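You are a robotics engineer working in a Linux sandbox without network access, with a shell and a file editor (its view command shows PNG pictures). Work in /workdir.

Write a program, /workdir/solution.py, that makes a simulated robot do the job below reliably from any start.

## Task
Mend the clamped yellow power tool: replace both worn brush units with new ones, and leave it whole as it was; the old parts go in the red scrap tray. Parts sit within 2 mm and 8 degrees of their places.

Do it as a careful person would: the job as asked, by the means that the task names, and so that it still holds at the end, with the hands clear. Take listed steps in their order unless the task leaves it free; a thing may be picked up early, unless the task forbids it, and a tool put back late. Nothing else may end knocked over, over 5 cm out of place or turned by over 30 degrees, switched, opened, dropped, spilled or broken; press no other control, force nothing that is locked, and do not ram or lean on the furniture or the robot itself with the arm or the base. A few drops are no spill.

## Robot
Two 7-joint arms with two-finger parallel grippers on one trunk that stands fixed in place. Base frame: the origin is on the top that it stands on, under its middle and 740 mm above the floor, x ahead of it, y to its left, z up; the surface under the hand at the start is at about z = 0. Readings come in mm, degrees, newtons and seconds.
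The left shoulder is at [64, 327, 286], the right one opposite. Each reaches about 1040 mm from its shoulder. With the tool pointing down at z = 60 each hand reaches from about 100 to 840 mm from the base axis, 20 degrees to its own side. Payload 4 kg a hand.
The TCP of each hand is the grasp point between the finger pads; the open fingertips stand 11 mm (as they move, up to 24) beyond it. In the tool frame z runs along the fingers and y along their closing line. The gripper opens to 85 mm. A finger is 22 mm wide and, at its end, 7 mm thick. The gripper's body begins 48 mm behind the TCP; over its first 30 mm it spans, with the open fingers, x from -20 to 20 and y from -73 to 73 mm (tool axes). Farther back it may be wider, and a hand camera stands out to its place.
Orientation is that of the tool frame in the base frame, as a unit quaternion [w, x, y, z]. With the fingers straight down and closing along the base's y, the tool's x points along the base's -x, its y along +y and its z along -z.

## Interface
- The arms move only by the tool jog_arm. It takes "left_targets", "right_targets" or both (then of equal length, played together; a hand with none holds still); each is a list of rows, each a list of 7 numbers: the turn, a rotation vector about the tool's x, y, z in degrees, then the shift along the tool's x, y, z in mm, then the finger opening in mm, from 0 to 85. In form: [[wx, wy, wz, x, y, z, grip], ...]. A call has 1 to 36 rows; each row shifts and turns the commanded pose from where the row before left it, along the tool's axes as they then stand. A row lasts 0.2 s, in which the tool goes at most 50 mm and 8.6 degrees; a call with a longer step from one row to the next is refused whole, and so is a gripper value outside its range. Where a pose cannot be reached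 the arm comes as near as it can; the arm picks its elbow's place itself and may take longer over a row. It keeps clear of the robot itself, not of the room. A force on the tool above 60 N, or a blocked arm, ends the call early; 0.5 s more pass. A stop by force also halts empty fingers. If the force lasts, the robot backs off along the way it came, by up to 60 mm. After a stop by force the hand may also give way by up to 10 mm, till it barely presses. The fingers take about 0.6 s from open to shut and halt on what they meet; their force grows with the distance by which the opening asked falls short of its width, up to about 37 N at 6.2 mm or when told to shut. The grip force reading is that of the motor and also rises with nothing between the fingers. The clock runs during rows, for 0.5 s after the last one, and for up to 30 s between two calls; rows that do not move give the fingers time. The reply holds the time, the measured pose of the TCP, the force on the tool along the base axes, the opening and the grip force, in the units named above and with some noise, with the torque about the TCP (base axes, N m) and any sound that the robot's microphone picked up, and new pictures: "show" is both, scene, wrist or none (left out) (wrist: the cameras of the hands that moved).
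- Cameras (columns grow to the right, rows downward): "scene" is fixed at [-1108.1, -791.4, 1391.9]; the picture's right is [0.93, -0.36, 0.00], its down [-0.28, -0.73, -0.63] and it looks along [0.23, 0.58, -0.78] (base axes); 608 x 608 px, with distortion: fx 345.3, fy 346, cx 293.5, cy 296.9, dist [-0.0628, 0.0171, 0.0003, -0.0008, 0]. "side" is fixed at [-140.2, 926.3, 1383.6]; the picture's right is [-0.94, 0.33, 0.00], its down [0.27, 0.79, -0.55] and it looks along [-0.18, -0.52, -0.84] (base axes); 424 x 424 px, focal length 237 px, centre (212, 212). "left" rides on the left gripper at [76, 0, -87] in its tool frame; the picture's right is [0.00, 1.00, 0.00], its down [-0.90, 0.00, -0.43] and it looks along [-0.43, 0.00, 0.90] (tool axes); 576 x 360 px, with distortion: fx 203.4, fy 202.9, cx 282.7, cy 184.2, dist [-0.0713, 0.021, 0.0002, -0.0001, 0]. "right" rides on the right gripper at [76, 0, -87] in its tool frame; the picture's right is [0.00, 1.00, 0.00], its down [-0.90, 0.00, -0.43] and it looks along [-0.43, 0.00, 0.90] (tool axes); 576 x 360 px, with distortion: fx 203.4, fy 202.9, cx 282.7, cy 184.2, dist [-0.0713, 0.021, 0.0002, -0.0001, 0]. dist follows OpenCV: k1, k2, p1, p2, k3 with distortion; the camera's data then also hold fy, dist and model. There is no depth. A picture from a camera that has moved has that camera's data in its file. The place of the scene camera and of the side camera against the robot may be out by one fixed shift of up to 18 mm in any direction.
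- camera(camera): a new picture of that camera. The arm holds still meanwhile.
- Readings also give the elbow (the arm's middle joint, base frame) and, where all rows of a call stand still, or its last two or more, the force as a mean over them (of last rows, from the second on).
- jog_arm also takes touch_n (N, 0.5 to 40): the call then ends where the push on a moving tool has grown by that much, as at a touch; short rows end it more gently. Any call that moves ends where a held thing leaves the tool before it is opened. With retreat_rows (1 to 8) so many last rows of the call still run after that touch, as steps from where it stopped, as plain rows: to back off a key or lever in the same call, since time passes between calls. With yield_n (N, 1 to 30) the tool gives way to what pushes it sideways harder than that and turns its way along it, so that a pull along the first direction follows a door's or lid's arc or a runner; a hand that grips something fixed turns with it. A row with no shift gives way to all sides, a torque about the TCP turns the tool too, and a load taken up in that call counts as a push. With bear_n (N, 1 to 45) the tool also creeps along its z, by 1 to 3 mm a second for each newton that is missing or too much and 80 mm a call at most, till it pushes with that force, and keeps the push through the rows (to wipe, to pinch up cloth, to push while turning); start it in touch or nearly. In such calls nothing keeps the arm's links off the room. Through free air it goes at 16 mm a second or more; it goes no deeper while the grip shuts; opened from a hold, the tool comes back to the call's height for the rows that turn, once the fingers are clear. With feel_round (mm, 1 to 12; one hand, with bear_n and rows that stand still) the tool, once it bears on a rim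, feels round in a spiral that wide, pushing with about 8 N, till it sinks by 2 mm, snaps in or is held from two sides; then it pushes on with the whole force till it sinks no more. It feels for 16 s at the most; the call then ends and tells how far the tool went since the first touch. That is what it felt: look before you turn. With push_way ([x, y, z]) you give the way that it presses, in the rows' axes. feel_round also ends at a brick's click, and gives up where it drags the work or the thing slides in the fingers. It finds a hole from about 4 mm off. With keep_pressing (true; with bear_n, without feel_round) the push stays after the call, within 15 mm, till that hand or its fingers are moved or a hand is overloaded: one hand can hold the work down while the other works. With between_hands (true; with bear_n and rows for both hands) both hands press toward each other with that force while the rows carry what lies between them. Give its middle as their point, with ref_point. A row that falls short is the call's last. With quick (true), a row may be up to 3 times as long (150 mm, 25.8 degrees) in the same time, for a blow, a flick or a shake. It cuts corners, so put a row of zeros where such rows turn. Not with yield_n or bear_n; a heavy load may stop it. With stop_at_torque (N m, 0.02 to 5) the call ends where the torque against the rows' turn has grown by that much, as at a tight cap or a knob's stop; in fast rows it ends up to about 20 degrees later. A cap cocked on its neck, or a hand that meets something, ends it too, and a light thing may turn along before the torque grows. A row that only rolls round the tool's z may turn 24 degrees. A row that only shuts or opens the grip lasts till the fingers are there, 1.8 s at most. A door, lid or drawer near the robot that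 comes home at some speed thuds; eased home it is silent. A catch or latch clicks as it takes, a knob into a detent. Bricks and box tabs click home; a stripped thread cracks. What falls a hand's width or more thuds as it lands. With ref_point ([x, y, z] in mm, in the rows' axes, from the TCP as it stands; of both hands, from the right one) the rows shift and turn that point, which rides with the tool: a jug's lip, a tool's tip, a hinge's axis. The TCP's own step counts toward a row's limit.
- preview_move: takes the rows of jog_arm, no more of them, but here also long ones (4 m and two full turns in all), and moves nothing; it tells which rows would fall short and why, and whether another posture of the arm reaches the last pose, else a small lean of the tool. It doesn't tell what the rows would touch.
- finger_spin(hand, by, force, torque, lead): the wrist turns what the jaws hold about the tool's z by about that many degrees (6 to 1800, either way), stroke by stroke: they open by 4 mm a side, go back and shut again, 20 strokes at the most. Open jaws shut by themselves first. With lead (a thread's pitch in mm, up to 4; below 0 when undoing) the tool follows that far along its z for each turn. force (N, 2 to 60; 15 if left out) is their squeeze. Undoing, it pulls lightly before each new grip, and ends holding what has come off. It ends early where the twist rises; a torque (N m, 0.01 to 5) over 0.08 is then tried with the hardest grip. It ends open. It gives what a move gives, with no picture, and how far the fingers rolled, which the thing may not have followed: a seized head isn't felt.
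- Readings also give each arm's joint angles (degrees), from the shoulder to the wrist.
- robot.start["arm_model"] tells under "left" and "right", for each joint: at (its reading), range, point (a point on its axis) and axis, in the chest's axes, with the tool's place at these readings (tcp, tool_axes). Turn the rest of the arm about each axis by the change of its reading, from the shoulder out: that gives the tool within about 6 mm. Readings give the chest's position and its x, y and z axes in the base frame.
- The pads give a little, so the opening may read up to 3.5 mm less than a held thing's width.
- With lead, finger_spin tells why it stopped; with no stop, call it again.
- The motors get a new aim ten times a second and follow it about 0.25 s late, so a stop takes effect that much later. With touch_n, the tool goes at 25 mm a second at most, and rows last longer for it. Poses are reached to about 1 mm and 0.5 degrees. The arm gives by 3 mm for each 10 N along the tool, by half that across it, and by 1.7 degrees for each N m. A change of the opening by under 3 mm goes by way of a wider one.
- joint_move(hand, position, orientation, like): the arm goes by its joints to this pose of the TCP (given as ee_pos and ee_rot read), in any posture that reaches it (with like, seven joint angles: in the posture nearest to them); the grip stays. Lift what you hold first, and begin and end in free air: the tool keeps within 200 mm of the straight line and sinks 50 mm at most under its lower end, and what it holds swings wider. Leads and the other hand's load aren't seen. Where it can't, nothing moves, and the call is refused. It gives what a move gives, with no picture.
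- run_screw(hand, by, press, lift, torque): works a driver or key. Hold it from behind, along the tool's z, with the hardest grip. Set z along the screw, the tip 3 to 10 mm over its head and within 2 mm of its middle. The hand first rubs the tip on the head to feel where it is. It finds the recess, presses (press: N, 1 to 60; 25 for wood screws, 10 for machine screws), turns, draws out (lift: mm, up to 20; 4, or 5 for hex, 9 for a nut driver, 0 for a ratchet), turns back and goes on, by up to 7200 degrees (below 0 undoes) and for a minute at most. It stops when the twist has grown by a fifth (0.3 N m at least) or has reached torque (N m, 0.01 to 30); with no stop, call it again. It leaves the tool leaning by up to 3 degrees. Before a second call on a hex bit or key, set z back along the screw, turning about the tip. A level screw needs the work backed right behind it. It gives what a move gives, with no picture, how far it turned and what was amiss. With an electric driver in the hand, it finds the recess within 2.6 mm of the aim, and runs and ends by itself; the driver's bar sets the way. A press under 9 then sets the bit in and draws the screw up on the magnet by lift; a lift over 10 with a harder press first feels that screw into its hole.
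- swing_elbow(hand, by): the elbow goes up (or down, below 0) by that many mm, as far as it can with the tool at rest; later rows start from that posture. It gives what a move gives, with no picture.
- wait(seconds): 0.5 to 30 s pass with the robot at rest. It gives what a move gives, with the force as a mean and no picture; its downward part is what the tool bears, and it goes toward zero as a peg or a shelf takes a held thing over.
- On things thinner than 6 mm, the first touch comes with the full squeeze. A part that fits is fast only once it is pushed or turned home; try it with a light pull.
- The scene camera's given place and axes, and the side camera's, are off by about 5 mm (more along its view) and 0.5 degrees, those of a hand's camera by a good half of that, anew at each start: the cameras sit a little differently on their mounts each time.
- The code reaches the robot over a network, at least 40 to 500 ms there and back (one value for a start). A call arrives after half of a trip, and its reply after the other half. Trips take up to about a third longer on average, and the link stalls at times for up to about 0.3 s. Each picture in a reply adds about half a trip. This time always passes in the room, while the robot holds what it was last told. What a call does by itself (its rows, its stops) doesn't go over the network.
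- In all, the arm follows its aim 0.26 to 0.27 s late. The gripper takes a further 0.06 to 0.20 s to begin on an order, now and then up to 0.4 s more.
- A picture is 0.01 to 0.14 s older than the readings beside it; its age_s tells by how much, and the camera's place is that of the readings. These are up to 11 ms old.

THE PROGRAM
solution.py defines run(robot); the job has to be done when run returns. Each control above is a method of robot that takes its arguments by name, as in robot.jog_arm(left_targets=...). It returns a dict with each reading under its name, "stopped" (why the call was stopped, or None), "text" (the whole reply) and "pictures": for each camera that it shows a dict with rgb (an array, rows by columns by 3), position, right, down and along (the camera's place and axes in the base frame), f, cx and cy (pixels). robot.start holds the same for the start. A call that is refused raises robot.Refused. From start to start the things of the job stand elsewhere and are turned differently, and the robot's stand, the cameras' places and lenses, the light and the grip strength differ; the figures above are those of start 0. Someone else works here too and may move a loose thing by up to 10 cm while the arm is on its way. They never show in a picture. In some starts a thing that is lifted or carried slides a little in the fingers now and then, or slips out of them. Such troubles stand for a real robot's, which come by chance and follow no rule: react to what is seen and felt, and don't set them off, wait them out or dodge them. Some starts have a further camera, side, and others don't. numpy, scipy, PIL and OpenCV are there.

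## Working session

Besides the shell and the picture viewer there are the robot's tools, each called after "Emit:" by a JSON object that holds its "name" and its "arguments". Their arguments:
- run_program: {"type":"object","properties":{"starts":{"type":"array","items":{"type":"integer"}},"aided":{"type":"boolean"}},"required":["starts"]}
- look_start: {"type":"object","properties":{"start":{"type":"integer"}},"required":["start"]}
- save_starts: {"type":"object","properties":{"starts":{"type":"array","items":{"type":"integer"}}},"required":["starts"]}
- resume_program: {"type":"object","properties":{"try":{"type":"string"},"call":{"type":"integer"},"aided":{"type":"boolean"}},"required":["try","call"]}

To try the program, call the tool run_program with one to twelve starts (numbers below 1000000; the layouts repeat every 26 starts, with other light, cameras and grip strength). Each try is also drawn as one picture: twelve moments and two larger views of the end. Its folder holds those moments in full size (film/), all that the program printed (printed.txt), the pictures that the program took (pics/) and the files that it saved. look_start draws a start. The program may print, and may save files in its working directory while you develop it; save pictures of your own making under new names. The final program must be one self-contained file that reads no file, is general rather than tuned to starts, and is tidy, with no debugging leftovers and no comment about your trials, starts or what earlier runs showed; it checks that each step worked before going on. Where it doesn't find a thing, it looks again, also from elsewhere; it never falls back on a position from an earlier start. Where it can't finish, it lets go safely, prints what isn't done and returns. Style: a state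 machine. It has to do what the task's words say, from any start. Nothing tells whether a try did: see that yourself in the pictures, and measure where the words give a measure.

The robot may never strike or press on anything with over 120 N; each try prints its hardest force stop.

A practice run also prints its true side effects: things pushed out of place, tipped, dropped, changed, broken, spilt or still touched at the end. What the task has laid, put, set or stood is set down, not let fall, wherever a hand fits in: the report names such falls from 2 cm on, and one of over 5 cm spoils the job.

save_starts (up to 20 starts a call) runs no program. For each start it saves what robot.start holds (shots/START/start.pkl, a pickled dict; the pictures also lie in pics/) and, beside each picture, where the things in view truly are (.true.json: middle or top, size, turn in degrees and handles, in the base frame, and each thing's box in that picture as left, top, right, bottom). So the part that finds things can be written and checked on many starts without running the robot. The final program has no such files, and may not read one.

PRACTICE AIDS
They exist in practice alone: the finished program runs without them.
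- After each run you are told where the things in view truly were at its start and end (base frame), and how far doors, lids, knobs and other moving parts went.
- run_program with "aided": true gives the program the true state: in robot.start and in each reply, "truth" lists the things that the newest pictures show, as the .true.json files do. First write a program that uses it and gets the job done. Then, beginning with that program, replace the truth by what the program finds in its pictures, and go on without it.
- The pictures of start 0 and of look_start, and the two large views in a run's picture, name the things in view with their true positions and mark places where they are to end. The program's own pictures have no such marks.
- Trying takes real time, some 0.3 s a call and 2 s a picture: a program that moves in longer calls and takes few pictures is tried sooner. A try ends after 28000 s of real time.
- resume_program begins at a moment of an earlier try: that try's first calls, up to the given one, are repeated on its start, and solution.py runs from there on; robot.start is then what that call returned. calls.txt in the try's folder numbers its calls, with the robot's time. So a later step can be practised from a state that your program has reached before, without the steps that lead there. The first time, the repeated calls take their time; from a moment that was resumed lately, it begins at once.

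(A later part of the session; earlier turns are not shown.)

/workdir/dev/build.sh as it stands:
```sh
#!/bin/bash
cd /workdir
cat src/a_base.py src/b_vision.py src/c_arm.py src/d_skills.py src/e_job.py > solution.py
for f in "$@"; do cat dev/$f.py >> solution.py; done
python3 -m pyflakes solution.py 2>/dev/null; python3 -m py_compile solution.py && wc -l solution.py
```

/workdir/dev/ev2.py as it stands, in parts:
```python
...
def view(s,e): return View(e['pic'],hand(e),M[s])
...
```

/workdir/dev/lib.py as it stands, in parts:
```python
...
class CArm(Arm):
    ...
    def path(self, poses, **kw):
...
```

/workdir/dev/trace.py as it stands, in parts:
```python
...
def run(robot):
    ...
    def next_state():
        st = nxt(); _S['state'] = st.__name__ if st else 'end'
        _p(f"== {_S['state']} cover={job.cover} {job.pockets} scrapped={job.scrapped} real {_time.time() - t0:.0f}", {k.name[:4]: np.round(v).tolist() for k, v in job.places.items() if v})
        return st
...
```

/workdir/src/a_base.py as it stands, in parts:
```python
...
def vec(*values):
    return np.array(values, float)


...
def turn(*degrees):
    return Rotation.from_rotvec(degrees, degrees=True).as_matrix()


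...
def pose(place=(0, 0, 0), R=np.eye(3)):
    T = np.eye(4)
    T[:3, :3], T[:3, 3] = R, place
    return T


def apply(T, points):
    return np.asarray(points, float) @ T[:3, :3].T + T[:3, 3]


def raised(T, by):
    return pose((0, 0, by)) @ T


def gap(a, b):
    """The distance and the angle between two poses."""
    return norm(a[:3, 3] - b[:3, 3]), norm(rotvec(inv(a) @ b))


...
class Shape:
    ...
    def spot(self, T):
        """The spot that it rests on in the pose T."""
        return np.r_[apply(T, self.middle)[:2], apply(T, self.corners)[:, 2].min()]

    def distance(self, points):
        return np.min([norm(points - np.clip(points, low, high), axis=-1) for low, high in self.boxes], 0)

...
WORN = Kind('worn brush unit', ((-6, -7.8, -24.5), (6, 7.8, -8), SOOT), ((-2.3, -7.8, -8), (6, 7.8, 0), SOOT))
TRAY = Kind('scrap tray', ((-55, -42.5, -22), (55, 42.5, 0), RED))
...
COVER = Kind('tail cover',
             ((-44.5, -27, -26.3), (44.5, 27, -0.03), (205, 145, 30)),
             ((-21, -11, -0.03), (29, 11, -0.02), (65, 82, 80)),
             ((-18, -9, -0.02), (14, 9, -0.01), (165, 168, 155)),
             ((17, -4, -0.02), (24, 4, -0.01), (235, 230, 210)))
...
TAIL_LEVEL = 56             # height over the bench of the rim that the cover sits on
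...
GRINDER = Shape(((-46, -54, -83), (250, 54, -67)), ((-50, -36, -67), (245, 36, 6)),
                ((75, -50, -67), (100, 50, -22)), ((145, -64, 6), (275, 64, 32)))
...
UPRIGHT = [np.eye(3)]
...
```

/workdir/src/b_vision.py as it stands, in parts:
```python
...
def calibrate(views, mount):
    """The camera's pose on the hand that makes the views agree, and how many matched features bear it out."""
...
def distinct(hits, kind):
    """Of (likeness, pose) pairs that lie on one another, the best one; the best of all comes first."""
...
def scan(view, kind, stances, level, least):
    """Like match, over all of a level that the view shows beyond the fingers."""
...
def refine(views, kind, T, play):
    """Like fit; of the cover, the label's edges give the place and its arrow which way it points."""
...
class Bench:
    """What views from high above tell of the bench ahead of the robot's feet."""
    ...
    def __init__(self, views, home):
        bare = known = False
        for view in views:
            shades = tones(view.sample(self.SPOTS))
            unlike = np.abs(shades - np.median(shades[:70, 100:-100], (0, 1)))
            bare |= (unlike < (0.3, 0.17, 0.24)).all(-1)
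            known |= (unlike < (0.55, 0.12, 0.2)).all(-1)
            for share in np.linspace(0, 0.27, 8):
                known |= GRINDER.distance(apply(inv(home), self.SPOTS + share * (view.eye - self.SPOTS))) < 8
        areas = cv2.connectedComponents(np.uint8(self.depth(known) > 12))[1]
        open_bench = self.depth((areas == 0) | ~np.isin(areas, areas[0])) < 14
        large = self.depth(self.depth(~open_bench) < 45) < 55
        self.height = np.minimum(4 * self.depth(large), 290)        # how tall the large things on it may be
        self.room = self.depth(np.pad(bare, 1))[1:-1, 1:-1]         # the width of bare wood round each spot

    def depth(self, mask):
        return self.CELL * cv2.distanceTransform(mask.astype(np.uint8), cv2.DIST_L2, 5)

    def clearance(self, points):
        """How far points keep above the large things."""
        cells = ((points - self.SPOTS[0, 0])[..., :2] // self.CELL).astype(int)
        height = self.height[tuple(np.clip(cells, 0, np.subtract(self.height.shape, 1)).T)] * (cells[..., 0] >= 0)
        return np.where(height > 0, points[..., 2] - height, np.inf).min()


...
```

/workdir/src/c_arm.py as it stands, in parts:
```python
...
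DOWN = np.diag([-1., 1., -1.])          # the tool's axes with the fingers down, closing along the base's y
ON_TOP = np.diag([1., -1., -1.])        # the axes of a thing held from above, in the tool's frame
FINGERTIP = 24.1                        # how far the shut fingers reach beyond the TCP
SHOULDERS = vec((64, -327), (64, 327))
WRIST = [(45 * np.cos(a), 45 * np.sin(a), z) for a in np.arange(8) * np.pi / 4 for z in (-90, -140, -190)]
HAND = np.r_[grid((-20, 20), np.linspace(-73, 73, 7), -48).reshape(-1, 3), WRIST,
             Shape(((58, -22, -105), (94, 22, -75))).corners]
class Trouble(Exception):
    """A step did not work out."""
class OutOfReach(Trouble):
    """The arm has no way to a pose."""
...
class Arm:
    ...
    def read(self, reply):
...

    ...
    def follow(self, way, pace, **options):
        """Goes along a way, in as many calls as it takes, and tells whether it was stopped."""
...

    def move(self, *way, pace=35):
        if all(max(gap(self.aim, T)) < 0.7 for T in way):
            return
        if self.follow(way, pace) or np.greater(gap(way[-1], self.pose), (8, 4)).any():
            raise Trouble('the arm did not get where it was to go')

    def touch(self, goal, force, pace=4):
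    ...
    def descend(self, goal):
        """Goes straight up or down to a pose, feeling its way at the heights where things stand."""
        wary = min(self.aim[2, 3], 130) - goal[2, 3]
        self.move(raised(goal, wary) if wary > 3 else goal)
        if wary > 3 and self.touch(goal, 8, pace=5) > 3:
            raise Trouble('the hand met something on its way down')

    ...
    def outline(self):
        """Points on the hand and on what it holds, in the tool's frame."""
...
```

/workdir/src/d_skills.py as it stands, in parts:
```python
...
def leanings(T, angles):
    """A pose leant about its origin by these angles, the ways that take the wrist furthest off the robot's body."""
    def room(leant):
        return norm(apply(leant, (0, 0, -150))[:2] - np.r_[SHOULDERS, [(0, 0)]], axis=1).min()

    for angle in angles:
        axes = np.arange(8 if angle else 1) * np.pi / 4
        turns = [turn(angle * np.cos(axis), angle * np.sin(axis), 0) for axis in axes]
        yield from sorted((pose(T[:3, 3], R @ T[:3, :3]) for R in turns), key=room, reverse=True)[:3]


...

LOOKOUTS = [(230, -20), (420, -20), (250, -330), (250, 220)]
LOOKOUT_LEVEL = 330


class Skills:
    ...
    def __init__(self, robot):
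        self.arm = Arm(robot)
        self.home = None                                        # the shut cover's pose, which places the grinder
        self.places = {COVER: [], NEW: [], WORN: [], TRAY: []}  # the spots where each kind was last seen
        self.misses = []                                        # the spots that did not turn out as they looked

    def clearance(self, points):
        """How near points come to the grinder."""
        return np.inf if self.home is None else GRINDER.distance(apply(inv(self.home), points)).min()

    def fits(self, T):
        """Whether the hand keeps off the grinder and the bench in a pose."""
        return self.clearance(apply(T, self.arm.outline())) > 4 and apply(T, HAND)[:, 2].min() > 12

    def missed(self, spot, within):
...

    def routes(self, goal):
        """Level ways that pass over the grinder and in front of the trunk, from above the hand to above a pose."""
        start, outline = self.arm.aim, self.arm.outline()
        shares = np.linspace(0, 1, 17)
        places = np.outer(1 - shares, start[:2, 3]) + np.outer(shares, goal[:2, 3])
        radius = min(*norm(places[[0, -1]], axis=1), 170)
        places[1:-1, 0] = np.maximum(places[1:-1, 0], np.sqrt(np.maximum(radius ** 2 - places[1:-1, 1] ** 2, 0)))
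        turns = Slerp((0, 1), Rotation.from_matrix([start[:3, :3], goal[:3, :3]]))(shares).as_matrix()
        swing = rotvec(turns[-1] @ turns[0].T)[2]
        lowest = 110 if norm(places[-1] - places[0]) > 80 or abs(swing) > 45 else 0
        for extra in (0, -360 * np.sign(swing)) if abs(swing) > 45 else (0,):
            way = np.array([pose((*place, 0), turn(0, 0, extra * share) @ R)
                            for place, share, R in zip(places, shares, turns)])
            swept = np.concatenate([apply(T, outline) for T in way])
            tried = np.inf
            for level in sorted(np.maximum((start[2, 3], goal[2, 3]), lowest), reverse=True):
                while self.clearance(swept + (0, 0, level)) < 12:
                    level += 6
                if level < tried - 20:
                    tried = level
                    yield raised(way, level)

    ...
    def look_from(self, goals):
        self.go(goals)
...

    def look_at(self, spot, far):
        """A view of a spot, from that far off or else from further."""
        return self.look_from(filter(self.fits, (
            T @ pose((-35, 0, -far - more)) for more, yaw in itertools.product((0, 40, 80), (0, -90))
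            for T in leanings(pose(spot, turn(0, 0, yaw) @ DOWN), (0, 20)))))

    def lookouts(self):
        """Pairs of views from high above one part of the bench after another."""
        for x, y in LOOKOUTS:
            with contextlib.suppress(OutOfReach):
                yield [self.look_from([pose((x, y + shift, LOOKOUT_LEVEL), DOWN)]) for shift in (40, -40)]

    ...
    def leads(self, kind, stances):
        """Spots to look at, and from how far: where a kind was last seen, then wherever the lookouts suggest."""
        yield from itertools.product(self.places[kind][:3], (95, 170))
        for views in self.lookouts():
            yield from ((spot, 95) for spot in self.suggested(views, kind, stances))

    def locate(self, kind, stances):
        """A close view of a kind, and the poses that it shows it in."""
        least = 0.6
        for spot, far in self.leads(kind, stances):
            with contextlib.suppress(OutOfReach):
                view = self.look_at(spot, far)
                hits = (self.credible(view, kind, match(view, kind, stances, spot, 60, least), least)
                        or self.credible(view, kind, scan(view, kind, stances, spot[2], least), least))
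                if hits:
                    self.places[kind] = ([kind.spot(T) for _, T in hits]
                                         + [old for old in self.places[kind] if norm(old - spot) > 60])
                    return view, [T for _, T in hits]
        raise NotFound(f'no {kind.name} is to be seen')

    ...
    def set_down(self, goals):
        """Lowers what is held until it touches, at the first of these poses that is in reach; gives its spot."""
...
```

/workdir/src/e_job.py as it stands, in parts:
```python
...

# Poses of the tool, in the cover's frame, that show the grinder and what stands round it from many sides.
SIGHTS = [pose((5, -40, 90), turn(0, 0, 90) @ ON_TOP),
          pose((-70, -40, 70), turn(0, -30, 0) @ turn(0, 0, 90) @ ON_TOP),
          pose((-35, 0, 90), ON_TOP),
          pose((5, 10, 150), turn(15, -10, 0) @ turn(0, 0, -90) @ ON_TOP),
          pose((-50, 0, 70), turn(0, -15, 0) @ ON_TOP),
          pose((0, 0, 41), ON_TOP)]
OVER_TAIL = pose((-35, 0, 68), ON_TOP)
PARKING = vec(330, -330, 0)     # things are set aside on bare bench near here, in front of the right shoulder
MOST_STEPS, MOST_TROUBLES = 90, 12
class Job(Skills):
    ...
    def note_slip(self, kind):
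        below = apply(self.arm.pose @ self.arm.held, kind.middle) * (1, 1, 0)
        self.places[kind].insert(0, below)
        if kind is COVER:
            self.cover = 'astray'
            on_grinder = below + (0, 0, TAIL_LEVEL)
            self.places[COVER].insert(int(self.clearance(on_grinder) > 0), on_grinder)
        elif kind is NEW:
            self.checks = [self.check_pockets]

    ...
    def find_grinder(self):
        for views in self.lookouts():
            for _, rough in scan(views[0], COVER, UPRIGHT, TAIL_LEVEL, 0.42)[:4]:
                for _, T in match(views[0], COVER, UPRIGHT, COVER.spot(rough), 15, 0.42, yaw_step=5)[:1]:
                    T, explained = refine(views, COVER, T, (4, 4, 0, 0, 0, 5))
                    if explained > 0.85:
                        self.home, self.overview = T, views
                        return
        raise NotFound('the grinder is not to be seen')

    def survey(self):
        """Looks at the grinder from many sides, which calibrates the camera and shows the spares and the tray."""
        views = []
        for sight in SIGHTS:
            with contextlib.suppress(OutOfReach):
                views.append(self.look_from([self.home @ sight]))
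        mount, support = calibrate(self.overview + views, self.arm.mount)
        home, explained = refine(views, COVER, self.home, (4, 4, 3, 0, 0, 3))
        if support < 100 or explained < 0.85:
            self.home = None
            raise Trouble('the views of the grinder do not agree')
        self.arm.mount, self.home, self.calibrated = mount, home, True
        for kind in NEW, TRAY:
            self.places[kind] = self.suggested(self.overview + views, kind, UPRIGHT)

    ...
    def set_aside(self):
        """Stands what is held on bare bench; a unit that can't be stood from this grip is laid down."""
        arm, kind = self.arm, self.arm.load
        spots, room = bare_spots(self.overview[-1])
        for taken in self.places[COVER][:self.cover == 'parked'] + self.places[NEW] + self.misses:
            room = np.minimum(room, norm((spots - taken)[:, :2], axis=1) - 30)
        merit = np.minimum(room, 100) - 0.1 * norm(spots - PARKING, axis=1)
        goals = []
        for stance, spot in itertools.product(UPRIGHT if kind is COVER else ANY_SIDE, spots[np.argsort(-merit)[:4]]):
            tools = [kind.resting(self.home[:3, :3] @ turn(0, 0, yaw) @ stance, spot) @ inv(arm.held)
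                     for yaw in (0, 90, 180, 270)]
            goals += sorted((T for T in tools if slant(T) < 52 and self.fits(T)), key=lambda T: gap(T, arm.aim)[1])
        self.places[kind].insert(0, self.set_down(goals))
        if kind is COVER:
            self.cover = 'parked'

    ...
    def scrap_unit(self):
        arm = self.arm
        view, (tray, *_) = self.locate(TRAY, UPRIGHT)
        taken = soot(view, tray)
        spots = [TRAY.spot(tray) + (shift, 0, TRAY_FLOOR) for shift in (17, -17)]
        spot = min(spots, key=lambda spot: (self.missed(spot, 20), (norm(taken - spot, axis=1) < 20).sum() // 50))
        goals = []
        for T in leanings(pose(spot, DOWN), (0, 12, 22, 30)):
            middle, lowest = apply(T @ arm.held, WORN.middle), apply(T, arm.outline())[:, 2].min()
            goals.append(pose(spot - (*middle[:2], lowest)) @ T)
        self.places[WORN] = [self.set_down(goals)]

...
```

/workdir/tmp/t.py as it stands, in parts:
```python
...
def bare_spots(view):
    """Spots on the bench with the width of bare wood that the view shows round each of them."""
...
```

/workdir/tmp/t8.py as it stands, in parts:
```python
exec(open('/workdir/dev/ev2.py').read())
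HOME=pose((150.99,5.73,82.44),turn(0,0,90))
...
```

View /workdir/tmp/recap.png

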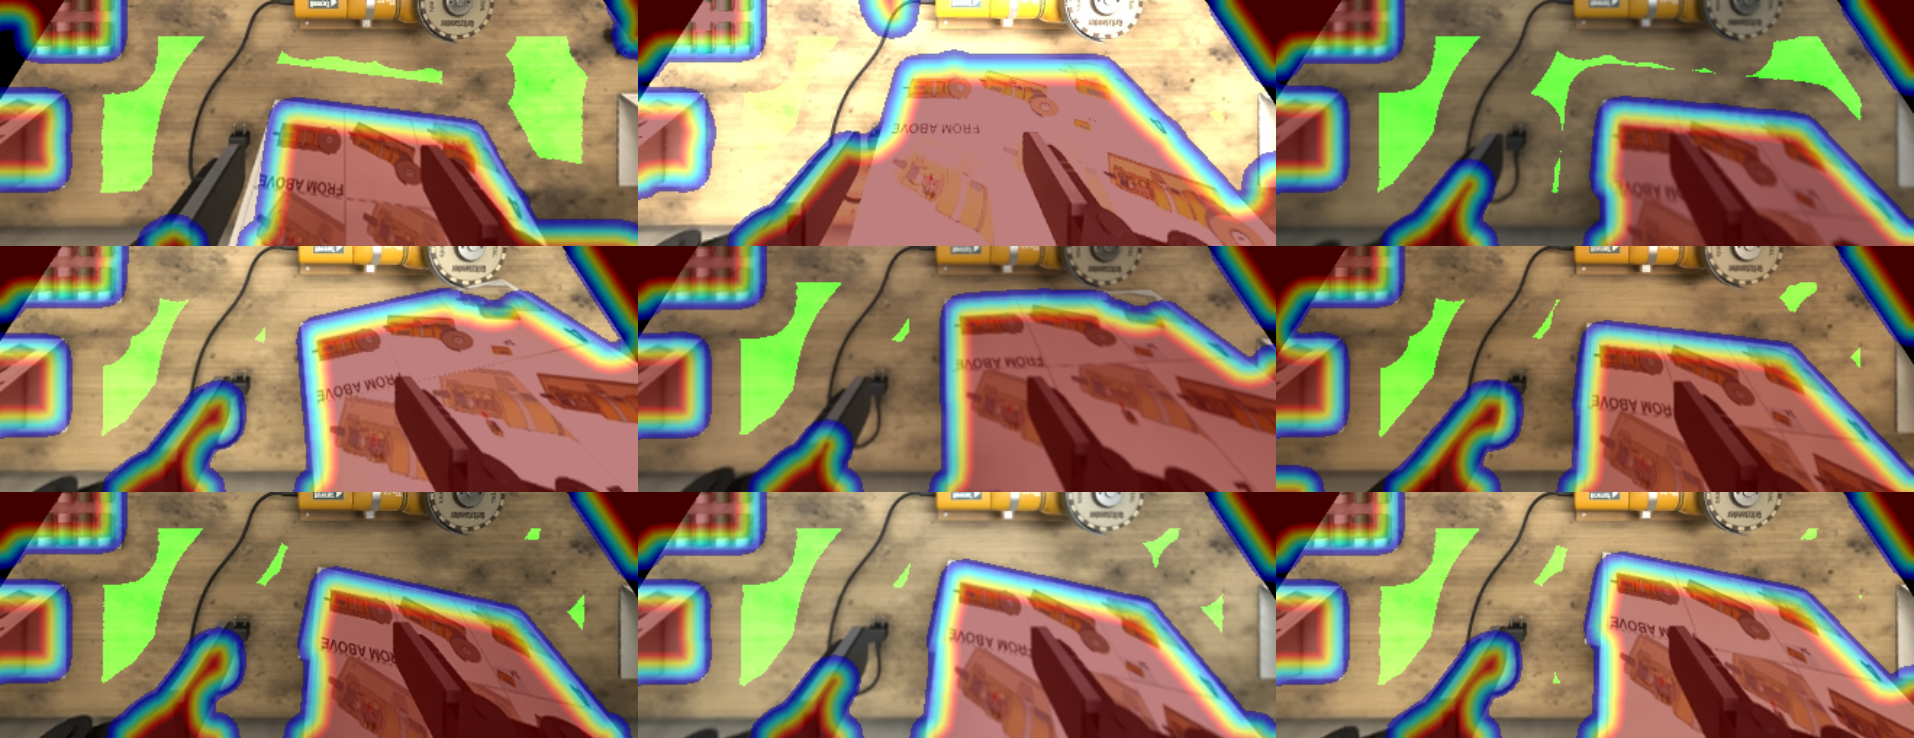

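```bash
cd /workdir; cat > dev/ed.py <<'EOF'
def edit(path, *pairs):
    p='/workdir/'+path; s=open(p).read()
    for a,b in zip(pairs[::2],pairs[1::2]):
        assert s.count(a)==1,(s.count(a),a)
        s=s.replace(a,b)
    open(p,'w').write(s)
def between(path, a, b, new):
    p='/workdir/'+path; s=open(p).read()
    assert s.count(a)==1,(s.count(a),a)
    i=s.index(a); j=s.index(b,i+1)
    open(p,'w').write(s[:i]+new+s[j:])
EOF
python3 - <<'EOF'
import sys; sys.path.insert(0,'/workdir/dev')
from ed import *
edit('src/b_vision.py',"""        large = self.depth(""","""        open_bench[0] = True
        large = self.depth(""")
edit('src/c_arm.py',"SHOULDERS = vec((64, -327), (64, 327))\n","""POSTS = vec((64, -327), (0, 0), (64, 327))      # where the arms and the trunk stand
SHOULDER = vec(64, -334, 286)
FOLDED = 255                            # the wrist, 310 behind the TCP, can come no nearer to the shoulder
""",
'''        if self.follow(way, pace) or np.greater(gap(way[-1], self.pose), (8, 4)).any():
            raise Trouble('the arm did not get where it was to go')
''','''        way = [self.aim, *way]
        if self.follow(way[1:], pace) or np.greater(gap(way[-1], self.pose), (8, 4)).any():
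            passed = max(1, np.argmin([sum(gap(T, self.pose)) for T in way]))
            self.follow(way[:passed][::-1], pace / 2)
            raise OutOfReach('the arm was held up on its way')
''',
'''    def move(self, *way, pace=35):
''','''    def move(self, *way, pace=35):
        """Goes along a way through free air; if it is held up, it goes back."""
''',
'''            raise Trouble('the hand met something on its way down')''','''            self.move(raised(goal, wary), pace=12)
            raise OutOfReach('the hand met something on its way down')''')
edit('src/d_skills.py',
'''the ways that take the wrist furthest off the robot's body."""''','''first the ways that take the wrist off the robot's body."""''',
"np.r_[SHOULDERS, [(0, 0)]]","POSTS",
"key=room, reverse=True)[:3]","key=room, reverse=True)[:4]",
'''LOOKOUTS = [(230, -20), (420, -20), (250, -330), (250, 220)]
LOOKOUT_LEVEL = 330
''','''# Pairs of poses to search from: high over the bench, and looking back at what stands by the robot's feet.
HIGH_LOOKOUTS = [[pose((x, y + shift, 330), DOWN) for shift in (40, -40)]
                 for x, y in ((230, -20), (420, -20), (250, -330), (250, 220))]
BACK_LOOKOUT = [pose((115, y, 215), turn(roll, 15, 0) @ ON_TOP) for y, roll in ((-10, 10), (75, 0))]
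''',
'''        self.places = {''','''        self.bench = None
        self.places = {''',
'''        """How near points come to the grinder."""
        return np.inf if self.home is None else GRINDER.distance(apply(inv(self.home), points)).min()
''','''        """How near points come to the grinder and to the large things on the bench."""
        if self.home is None:
            return np.inf
        return min(GRINDER.distance(apply(inv(self.home), points)).min(), self.bench.clearance(points))
''',
'''        """Whether the hand keeps off the grinder and the bench in a pose."""
        return self.clearance(apply(T, self.arm.outline())) > 4 and apply(T, HAND)[:, 2].min() > 12
''','''        """Whether a pose leaves room for the hand and for the elbow."""
        return (self.clearance(apply(T, self.arm.outline())) > 4 and apply(T, HAND)[:, 2].min() > 12
                and norm(apply(T, (0, 0, -310)) - SHOULDER) > FOLDED)
''',
"Level ways that pass over the grinder and in front of the trunk","Level ways that pass over things and in front of the trunk",
"turn(0, 0, yaw) @ DOWN), (0, 20))","turn(0, 0, yaw) @ DOWN), (0, 22))")
between('src/d_skills.py',"    def lookouts(self):","    def locate(self",'''    def views_from(self, poses):
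        """A view from each of the poses that is in reach."""
        views = []
        for T in poses:
            with contextlib.suppress(OutOfReach):
                views.append(self.look_from([T]))
        return views

    def credible(self, view, kind, hits, least):
        """The hits that are neither hidden by something nor scrapped already, marked down for misses near them."""
        kept = []
        for likeness, T in hits:
            middle = apply(T, kind.middle)
            sight_line = np.linspace(middle, middle + 70 * (view.eye - middle) / (view.eye - middle)[2], 15)
            hidden = middle[2] < TAIL_LEVEL and self.clearance(sight_line) <= 0
            scrapped = kind is WORN and any(norm(middle - spot) < 50 for spot in self.places[TRAY][:1])
            likeness -= 0.1 * self.missed(middle, 15)
            if likeness >= least and not hidden and not scrapped:
                kept.append((likeness, T))
        return distinct(kept, kind)

    def suggested(self, views, kind, stances):
        """The spots where these far views seem to show a kind, first those that they agree on best."""
        def support(spot):
            return sum(likeness - 0.5 for likeness, T in hits if norm(kind.spot(T) - spot) < 12)

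        hits = [hit for view in views for hit in self.credible(view, kind, scan(view, kind, stances, 0, 0.5), 0.5)]
        spots = sorted((kind.spot(T) for _, T in distinct(hits, kind)), key=support, reverse=True)
        return [spot for spot in spots[:3] if support(spot) > 0.07]

    def leads(self, kind, stances):
        """Spots to look at, and from how far: where a kind was last seen, then wherever the lookouts suggest."""
        while self.places[kind]:
            yield from ((self.places[kind][0], far) for far in (95, 170))
            self.places[kind].pop(0)
        for lookout in [BACK_LOOKOUT] + HIGH_LOOKOUTS:
            yield from ((spot, 95) for spot in self.suggested(self.views_from(lookout), kind, stances))

''')
edit('src/e_job.py',
'''that show the grinder and what stands round it from many sides.''','''that show the grinder from many sides.''',
'''          pose((-70, -40, 70), turn(0, -30, 0) @ turn(0, 0, 90) @ ON_TOP),
''','''          pose((50, -40, 80), turn(0, 20, 0) @ turn(0, 0, 90) @ ON_TOP),
''',
'''          pose((5, 10, 150), turn(15, -10, 0) @ turn(0, 0, -90) @ ON_TOP),
''','',
"PARKING = vec(330, -330, 0)","PARKING = vec(310, -320, 0)",
'''        for views in self.lookouts():
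            for _, rough''','''        for views in filter(None, map(self.views_from, HIGH_LOOKOUTS)):
            for _, rough''',
"self.home, self.overview = T, views","self.home, self.bench, self.overview = T, Bench(views, T), views",
'''        views = []
        for sight in SIGHTS:
            with contextlib.suppress(OutOfReach):
                views.append(self.look_from([self.home @ sight]))
        mount, support = calibrate(self.overview + views, self.arm.mount)
        home, explained = refine(views, COVER, self.home, (4, 4, 3, 0, 0, 3))
''','''        near, back = self.views_from(self.home @ sight for sight in SIGHTS), self.views_from(BACK_LOOKOUT)
        mount, support = calibrate(self.overview + near + back, self.arm.mount)
        home, explained = refine(near + back, COVER, self.home, (4, 4, 3, 0, 0, 3))
''',
"self.suggested(self.overview + views, kind, UPRIGHT)","self.suggested(self.overview[:1] + back, kind, UPRIGHT)",
"        spots, room = bare_spots(self.overview[-1])\n","        spots, room = Bench.SPOTS[::8, ::8].reshape(-1, 3), self.bench.room[::8, ::8].ravel()\n",
"np.minimum(room, 100)","np.minimum(room, 90)",
"(0, 12, 22, 30)","(0, 14, 26, 34)",
"self.places[WORN] = [self.set_down(goals)]","self.places[WORN] = [self.set_down(list(filter(self.fits, goals)))]",
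"self.places[COVER].insert(int(self.clearance(on_grinder) > 0), on_grinder)","""if GRINDER.distance(apply(inv(self.home), on_grinder)) < 10:
                self.places[COVER].insert(0, on_grinder)""")
edit('dev/trace.py',"""{k.name[:4]: np.round(v).tolist() for k, v in job.places.items() if v})""","""' '.join(k.name[:4] + str(np.round(v)[:, :2].astype(int).tolist()).replace(' ', '') for k, v in job.places.items() if v))""")
EOF
dev/build.sh trace
```

```text
1146 solution.py
```

Emit:
{"name": "run_program", "arguments": {"starts": [3,6,21,16], "aided": true}}

```text
start 3: the program ran to its end; ended at 358 s after 230 calls; force stops 0; side effects: none; picture: runs/022_start3/film.png
truly, at the start (base frame, mm): tail cover middle [151.0, 5.0, 68.0], turned -90.0 degrees; scrap tray top [31.0, -210.0, 4.0], turned -93.0 degrees; grinder leaflet middle [472.0, 106.0, 133.0], turned -97.0 degrees; loose mains plug middle [427.0, -160.0, 12.0], turned -90.0 degrees; black mains lead middle [377.0, -194.0, 8.0]
truly, at the end (base frame, mm): tail cover middle [151.0, 5.0, 68.0], turned -90.0 degrees; worn brush unit middle [52.0, -215.0, 17.0], turned -92.0 degrees; worn brush unit middle [20.0, -213.0, 17.0], turned 87.0 degrees; scrap tray top [31.0, -210.0, 4.0], turned -93.0 degrees; red scrap tray middle [31.0, -210.0, 11.0], turned -93.0 degrees; spares tray middle [23.0, 178.0, 4.0], turned -85.0 degrees; black mains lead middle [377.0, -194.0, 8.0]; loose mains plug middle [427.0, -160.0, 12.0], turned -90.0 degrees; grinder leaflet middle [472.0, 106.0, 133.0], turned -97.0 degrees; battery cell middle [138.0, -428.0, 14.0], turned 180.0 degrees; battery cell middle [224.0, -428.0, 14.0], turned 0.0 degrees
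Done: both brush units are new, the worn ones are in the scrap tray and the cover is shut.

start 6: the program ran to its end; ended at 437 s after 230 calls; force stops 0; side effects: none; picture: runs/022_start6/film.png
truly, at the start (base frame, mm): tail cover middle [151.0, 5.0, 68.0], turned -90.0 degrees; scrap tray top [31.0, -210.0, 4.0], turned -93.0 degrees; grinder leaflet middle [367.0, 96.0, 133.0], turned -90.0 degrees; loose mains plug middle [427.0, -160.0, 12.0], turned -90.0 degrees; black mains lead middle [377.0, -194.0, 8.0]
truly, at the end (base frame, mm): tail cover middle [151.0, 5.0, 68.0], turned -90.0 degrees; worn brush unit middle [53.0, -218.0, 17.0], turned -94.0 degrees; worn brush unit middle [20.0, -214.0, 17.0], turned 87.0 degrees; scrap tray top [31.0, -210.0, 4.0], turned -93.0 degrees; grinder leaflet middle [367.0, 96.0, 133.0], turned -90.0 degrees; spares tray middle [21.0, 137.0, 4.0], turned -66.0 degrees; red scrap tray middle [31.0, -210.0, 11.0], turned -93.0 degrees; black mains lead middle [377.0, -194.0, 8.0]; loose mains plug middle [427.0, -160.0, 12.0], turned -90.0 degrees; battery cell middle [138.0, -428.0, 14.0], turned 180.0 degrees; battery cell middle [224.0, -428.0, 14.0], turned 0.0 degrees
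Done: both brush units are new, the worn ones are in the scrap tray and the cover is shut.

start 21: the program ran to its end; ended at 373 s after 234 calls; force stops 0; side effects: none; picture: runs/022_start21/film.png
truly, at the start (base frame, mm): tail cover middle [151.0, 5.0, 68.0], turned -90.0 degrees; scrap tray top [31.0, -210.0, 4.0], turned -93.0 degrees; grinder leaflet middle [447.0, 124.0, 133.0], turned -90.0 degrees; loose mains plug middle [427.0, -160.0, 12.0], turned -90.0 degrees; black mains lead middle [377.0, -194.0, 8.0]; stator middle [208.0, 645.0, 33.0], turned -90.0 degrees
truly, at the end (base frame, mm): new brush unit middle [19.0, 231.0, 17.0], turned -101.0 degrees; tail cover middle [318.0, -326.0, 12.0], turned -90.0 degrees; worn brush unit middle [53.0, -183.0, 17.0], turned -93.0 degrees; worn brush unit middle [21.0, -216.0, 17.0], turned 87.0 degrees; scrap tray top [31.0, -210.0, 4.0], turned -93.0 degrees; spares tray middle [13.0, 209.0, 4.0], turned -104.0 degrees; fan cowl middle [96.0, 525.0, 21.0], turned -90.0 degrees; stator middle [208.0, 645.0, 33.0], turned -90.0 degrees; grinder leaflet middle [447.0, 124.0, 133.0], turned -90.0 degrees; red scrap tray middle [31.0, -210.0, 11.0], turned -93.0 degrees; end shield middle [36.0, 665.0, 11.0], turned -84.0 degrees
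seat_unit: the place is out of reach
seat_unit: the place is out of reach
seat_unit: the place is out of reach
seat_unit: the place is out of reach
seat_unit: the place is out of reach
seat_unit: the place is out of reach
seat_unit: the place is out of reach
seat_unit: the place is out of reach
seat_unit: the place is out of reach
seat_unit: the place is out of reach
seat_unit: the place is out of reach
seat_unit: the place is out of reach
seat_unit: the place is out of reach
Not done: 1 new unit(s) not seated; the cover is not shut

start 16: the program ran to its end; ended at 367 s after 239 calls; force stops 0; side effects: none; picture: runs/022_start16/film.png
truly, at the start (base frame, mm): tail cover middle [151.0, 5.0, 68.0], turned -90.0 degrees; scrap tray top [31.0, -210.0, 4.0], turned -93.0 degrees; grinder leaflet middle [492.0, 189.0, 133.0], turned -92.0 degrees; loose mains plug middle [427.0, -160.0, 12.0], turned -90.0 degrees; black mains lead middle [377.0, -194.0, 8.0]
truly, at the end (base frame, mm): tail cover middle [151.0, 5.0, 68.0], turned -90.0 degrees; worn brush unit middle [52.0, -213.0, 17.0], turned -93.0 degrees; worn brush unit middle [22.0, -214.0, 17.0], turned 87.0 degrees; scrap tray top [31.0, -210.0, 4.0], turned -93.0 degrees; red scrap tray middle [31.0, -210.0, 11.0], turned -93.0 degrees; spares tray middle [17.0, 166.0, 4.0], turned -97.0 degrees; black mains lead middle [377.0, -194.0, 8.0]; loose mains plug middle [427.0, -160.0, 12.0], turned -90.0 degrees; grinder leaflet middle [492.0, 189.0, 133.0], turned -92.0 degrees; battery cell middle [138.0, -428.0, 14.0], turned 180.0 degrees; battery cell middle [224.0, -428.0, 14.0], turned 0.0 degrees
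fetch_unit: the new brush unit is not where it was seen
Done: both brush units are new, the worn ones are in the scrap tray and the cover is shut.
```

```bash
cd /workdir; ls; wc -l src/*; ls runs | tail -20; cat src/c_arm.py
```

```text
__pycache__
dev
pics
runs
shots
solution.py
src
start0
tmp
  161 src/a_base.py
  260 src/b_vision.py
  145 src/c_arm.py
  243 src/d_skills.py
  281 src/e_job.py
 1090 total
017_start13
017_start14
017_start15
017_start16
017_start17
017_start18
017_start19
017_start20
017_start21
017_start22
017_start23
017_start24
018_start21
019_start1
020_start1
021_start3
022_start16
022_start21
022_start3
022_start6

# ---------------------------------------------------------------- the arm

DOWN = np.diag([-1., 1., -1.])          # the tool's axes with the fingers down, closing along the base's y
ON_TOP = np.diag([1., -1., -1.])        # the axes of a thing held from above, in the tool's frame
FINGERTIP = 24.1                        # how far the shut fingers reach beyond the TCP
POSTS = vec((64, -327), (0, 0), (64, 327))      # where the arms and the trunk stand
SHOULDER = vec(64, -334, 286)
FOLDED = 255                            # the wrist, 310 behind the TCP, can come no nearer to the shoulder
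WRIST = [(45 * np.cos(a), 45 * np.sin(a), z) for a in np.arange(8) * np.pi / 4 for z in (-90, -140, -190)]
HAND = np.r_[grid((-20, 20), np.linspace(-73, 73, 7), -48).reshape(-1, 3), WRIST,
             Shape(((58, -22, -105), (94, 22, -75))).corners]


class Trouble(Exception):
    """A step did not work out."""


class OutOfReach(Trouble):
    """The arm has no way to a pose."""


class NotFound(Trouble):
    """A thing was not seen from anywhere."""


class Slipped(Trouble):
    """What was held has left the fingers."""

    def __init__(self, kind):
        super().__init__(f'the {kind.name} has left the fingers')
        self.kind = kind


class Arm:
    """The right arm. aim is the pose that it was last told, pose the one that it reads."""

    def __init__(self, robot):
        self.robot = robot
        self.read(robot.start)
        self.aim, self.grip = self.pose, 85.
        self.load = self.held = self.width = None       # the kind in the fingers, its pose in the tool, its width
        picture = robot.start['pictures']['right']
        u, _, v = np.linalg.svd(vec(picture['right'], picture['down'], picture['along']).T)
        self.mount = inv(self.pose) @ pose(picture['position'], u @ v)

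    def read(self, reply):
        self.pose = pose(reply['right_ee_pos'], Rotation.from_quat(np.roll(reply['right_ee_rot'], -1)).as_matrix())
        self.opening, self.squeeze = reply['right_opening'], reply['right_grasp_force']

    def look(self):
        return View(self.robot.camera(camera='right')['pictures']['right'], self.pose, self.mount)

    def rows(self, way):
        steps = [inv(a) @ b for a, b in zip([self.aim, *way], way)]
        return [[*rotvec(step).tolist(), *step[:3, 3].tolist(), float(self.grip)] for step in steps]

    def reaches(self, way):
        return 'every row is in reach' in self.robot.preview_move(right_targets=self.rows(way))['text']

    def jog(self, way, **options):
        """Makes one call and tells whether it was stopped."""
        reply = self.robot.jog_arm(right_targets=self.rows(way), **options)
        self.read(reply)
        miss = inv(way[-1]) @ self.pose
        if reply['stopped'] or np.greater(gap(way[-1], self.pose), (3.5, 2.)).any():
            self.aim = self.pose
        elif way[-1] is not self.aim:
            self.aim = way[-1] @ pose(0.25 * miss[:3, 3], turn(*0.25 * rotvec(miss)))
        if self.load and (self.squeeze < 6 or self.opening < self.width - 5):
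            lost, self.load = self.load, None
            raise Slipped(lost)
        return bool(reply['stopped'])

    def paced(self, way, pace):
        """Poses along a way, one for each row: at most pace apart, and ever closer towards the end."""
        way = np.array([self.aim, *way])
        lengths = [max(np.multiply(gap(a, b), (1, pace / 8))) + 1e-3 for a, b in zip(way, way[1:])]
        marks = np.cumsum([0] + lengths)
        sizes = []
        while sum(sizes) < marks[-1]:
            sizes.append(min(pace, 1.5 * 1.8 ** len(sizes)))
        at = np.minimum(np.cumsum(sizes[::-1]) / sum(sizes), 1) * marks[-1]
        places = np.transpose([np.interp(at, marks, way[:, k, 3]) for k in range(3)])
        return list(map(pose, places, Slerp(marks, Rotation.from_matrix(way[:, :3, :3]))(at).as_matrix()))

    def follow(self, way, pace, **options):
        """Goes along a way, in as many calls as it takes, and tells whether it was stopped."""
        poses = self.paced(way, pace)
        return any(self.jog(poses[first:first + 36], **options) for first in range(0, len(poses), 36))

    def move(self, *way, pace=35):
        """Goes along a way through free air; if it is held up, it goes back."""
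        if all(max(gap(self.aim, T)) < 0.7 for T in way):
            return
        way = [self.aim, *way]
        if self.follow(way[1:], pace) or np.greater(gap(way[-1], self.pose), (8, 4)).any():
            passed = max(1, np.argmin([sum(gap(T, self.pose)) for T in way]))
            self.follow(way[:passed][::-1], pace / 2)
            raise OutOfReach('the arm was held up on its way')

    def touch(self, goal, force, pace=4):
        """Goes towards a pose until it meets that force; tells how far short of the pose it ends."""
        way = unit(goal[:3, 3] - self.aim[:3, 3])
        self.follow([goal], pace, touch_n=force)
        return (goal - self.pose)[:3, 3] @ way

    def descend(self, goal):
        """Goes straight up or down to a pose, feeling its way at the heights where things stand."""
        wary = min(self.aim[2, 3], 130) - goal[2, 3]
        self.move(raised(goal, wary) if wary > 3 else goal)
        if wary > 3 and self.touch(goal, 8, pace=5) > 3:
            self.move(raised(goal, wary), pace=12)
            raise OutOfReach('the hand met something on its way down')

    def feel_round(self):
        self.jog([self.aim] * 4, bear_n=10, feel_round=4)
        self.aim = self.pose

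    def back_off(self, by, pace=12):
        self.move(self.aim @ pose((0, 0, -by)), pace=pace)

    def set_fingers(self, opening):
        self.load = None
        if opening != self.grip:
            self.grip = opening
            self.jog([self.aim] * 3)

    def grasp(self, kind, held, narrowest, widest):
        """Shuts the fingers and tells whether they hold a thing of that width; if not, they open again."""
        before = self.grip
        self.set_fingers(max(narrowest - 8, 2))
        self.jog([self.aim] * 2)
        if self.squeeze > 8 and narrowest < self.opening < widest:
            self.load, self.held, self.width = kind, held, self.opening
        else:
            self.set_fingers(before)
        return self.load is not None

    def outline(self):
        """Points on the hand and on what it holds, in the tool's frame."""
        half = self.opening / 2 + 8
        fingers = Shape(((-11, -half, -25), (11, half, FINGERTIP))).corners
        return np.vstack([HAND, fingers] + ([apply(self.held, self.load.corners)] if self.load else []))
```

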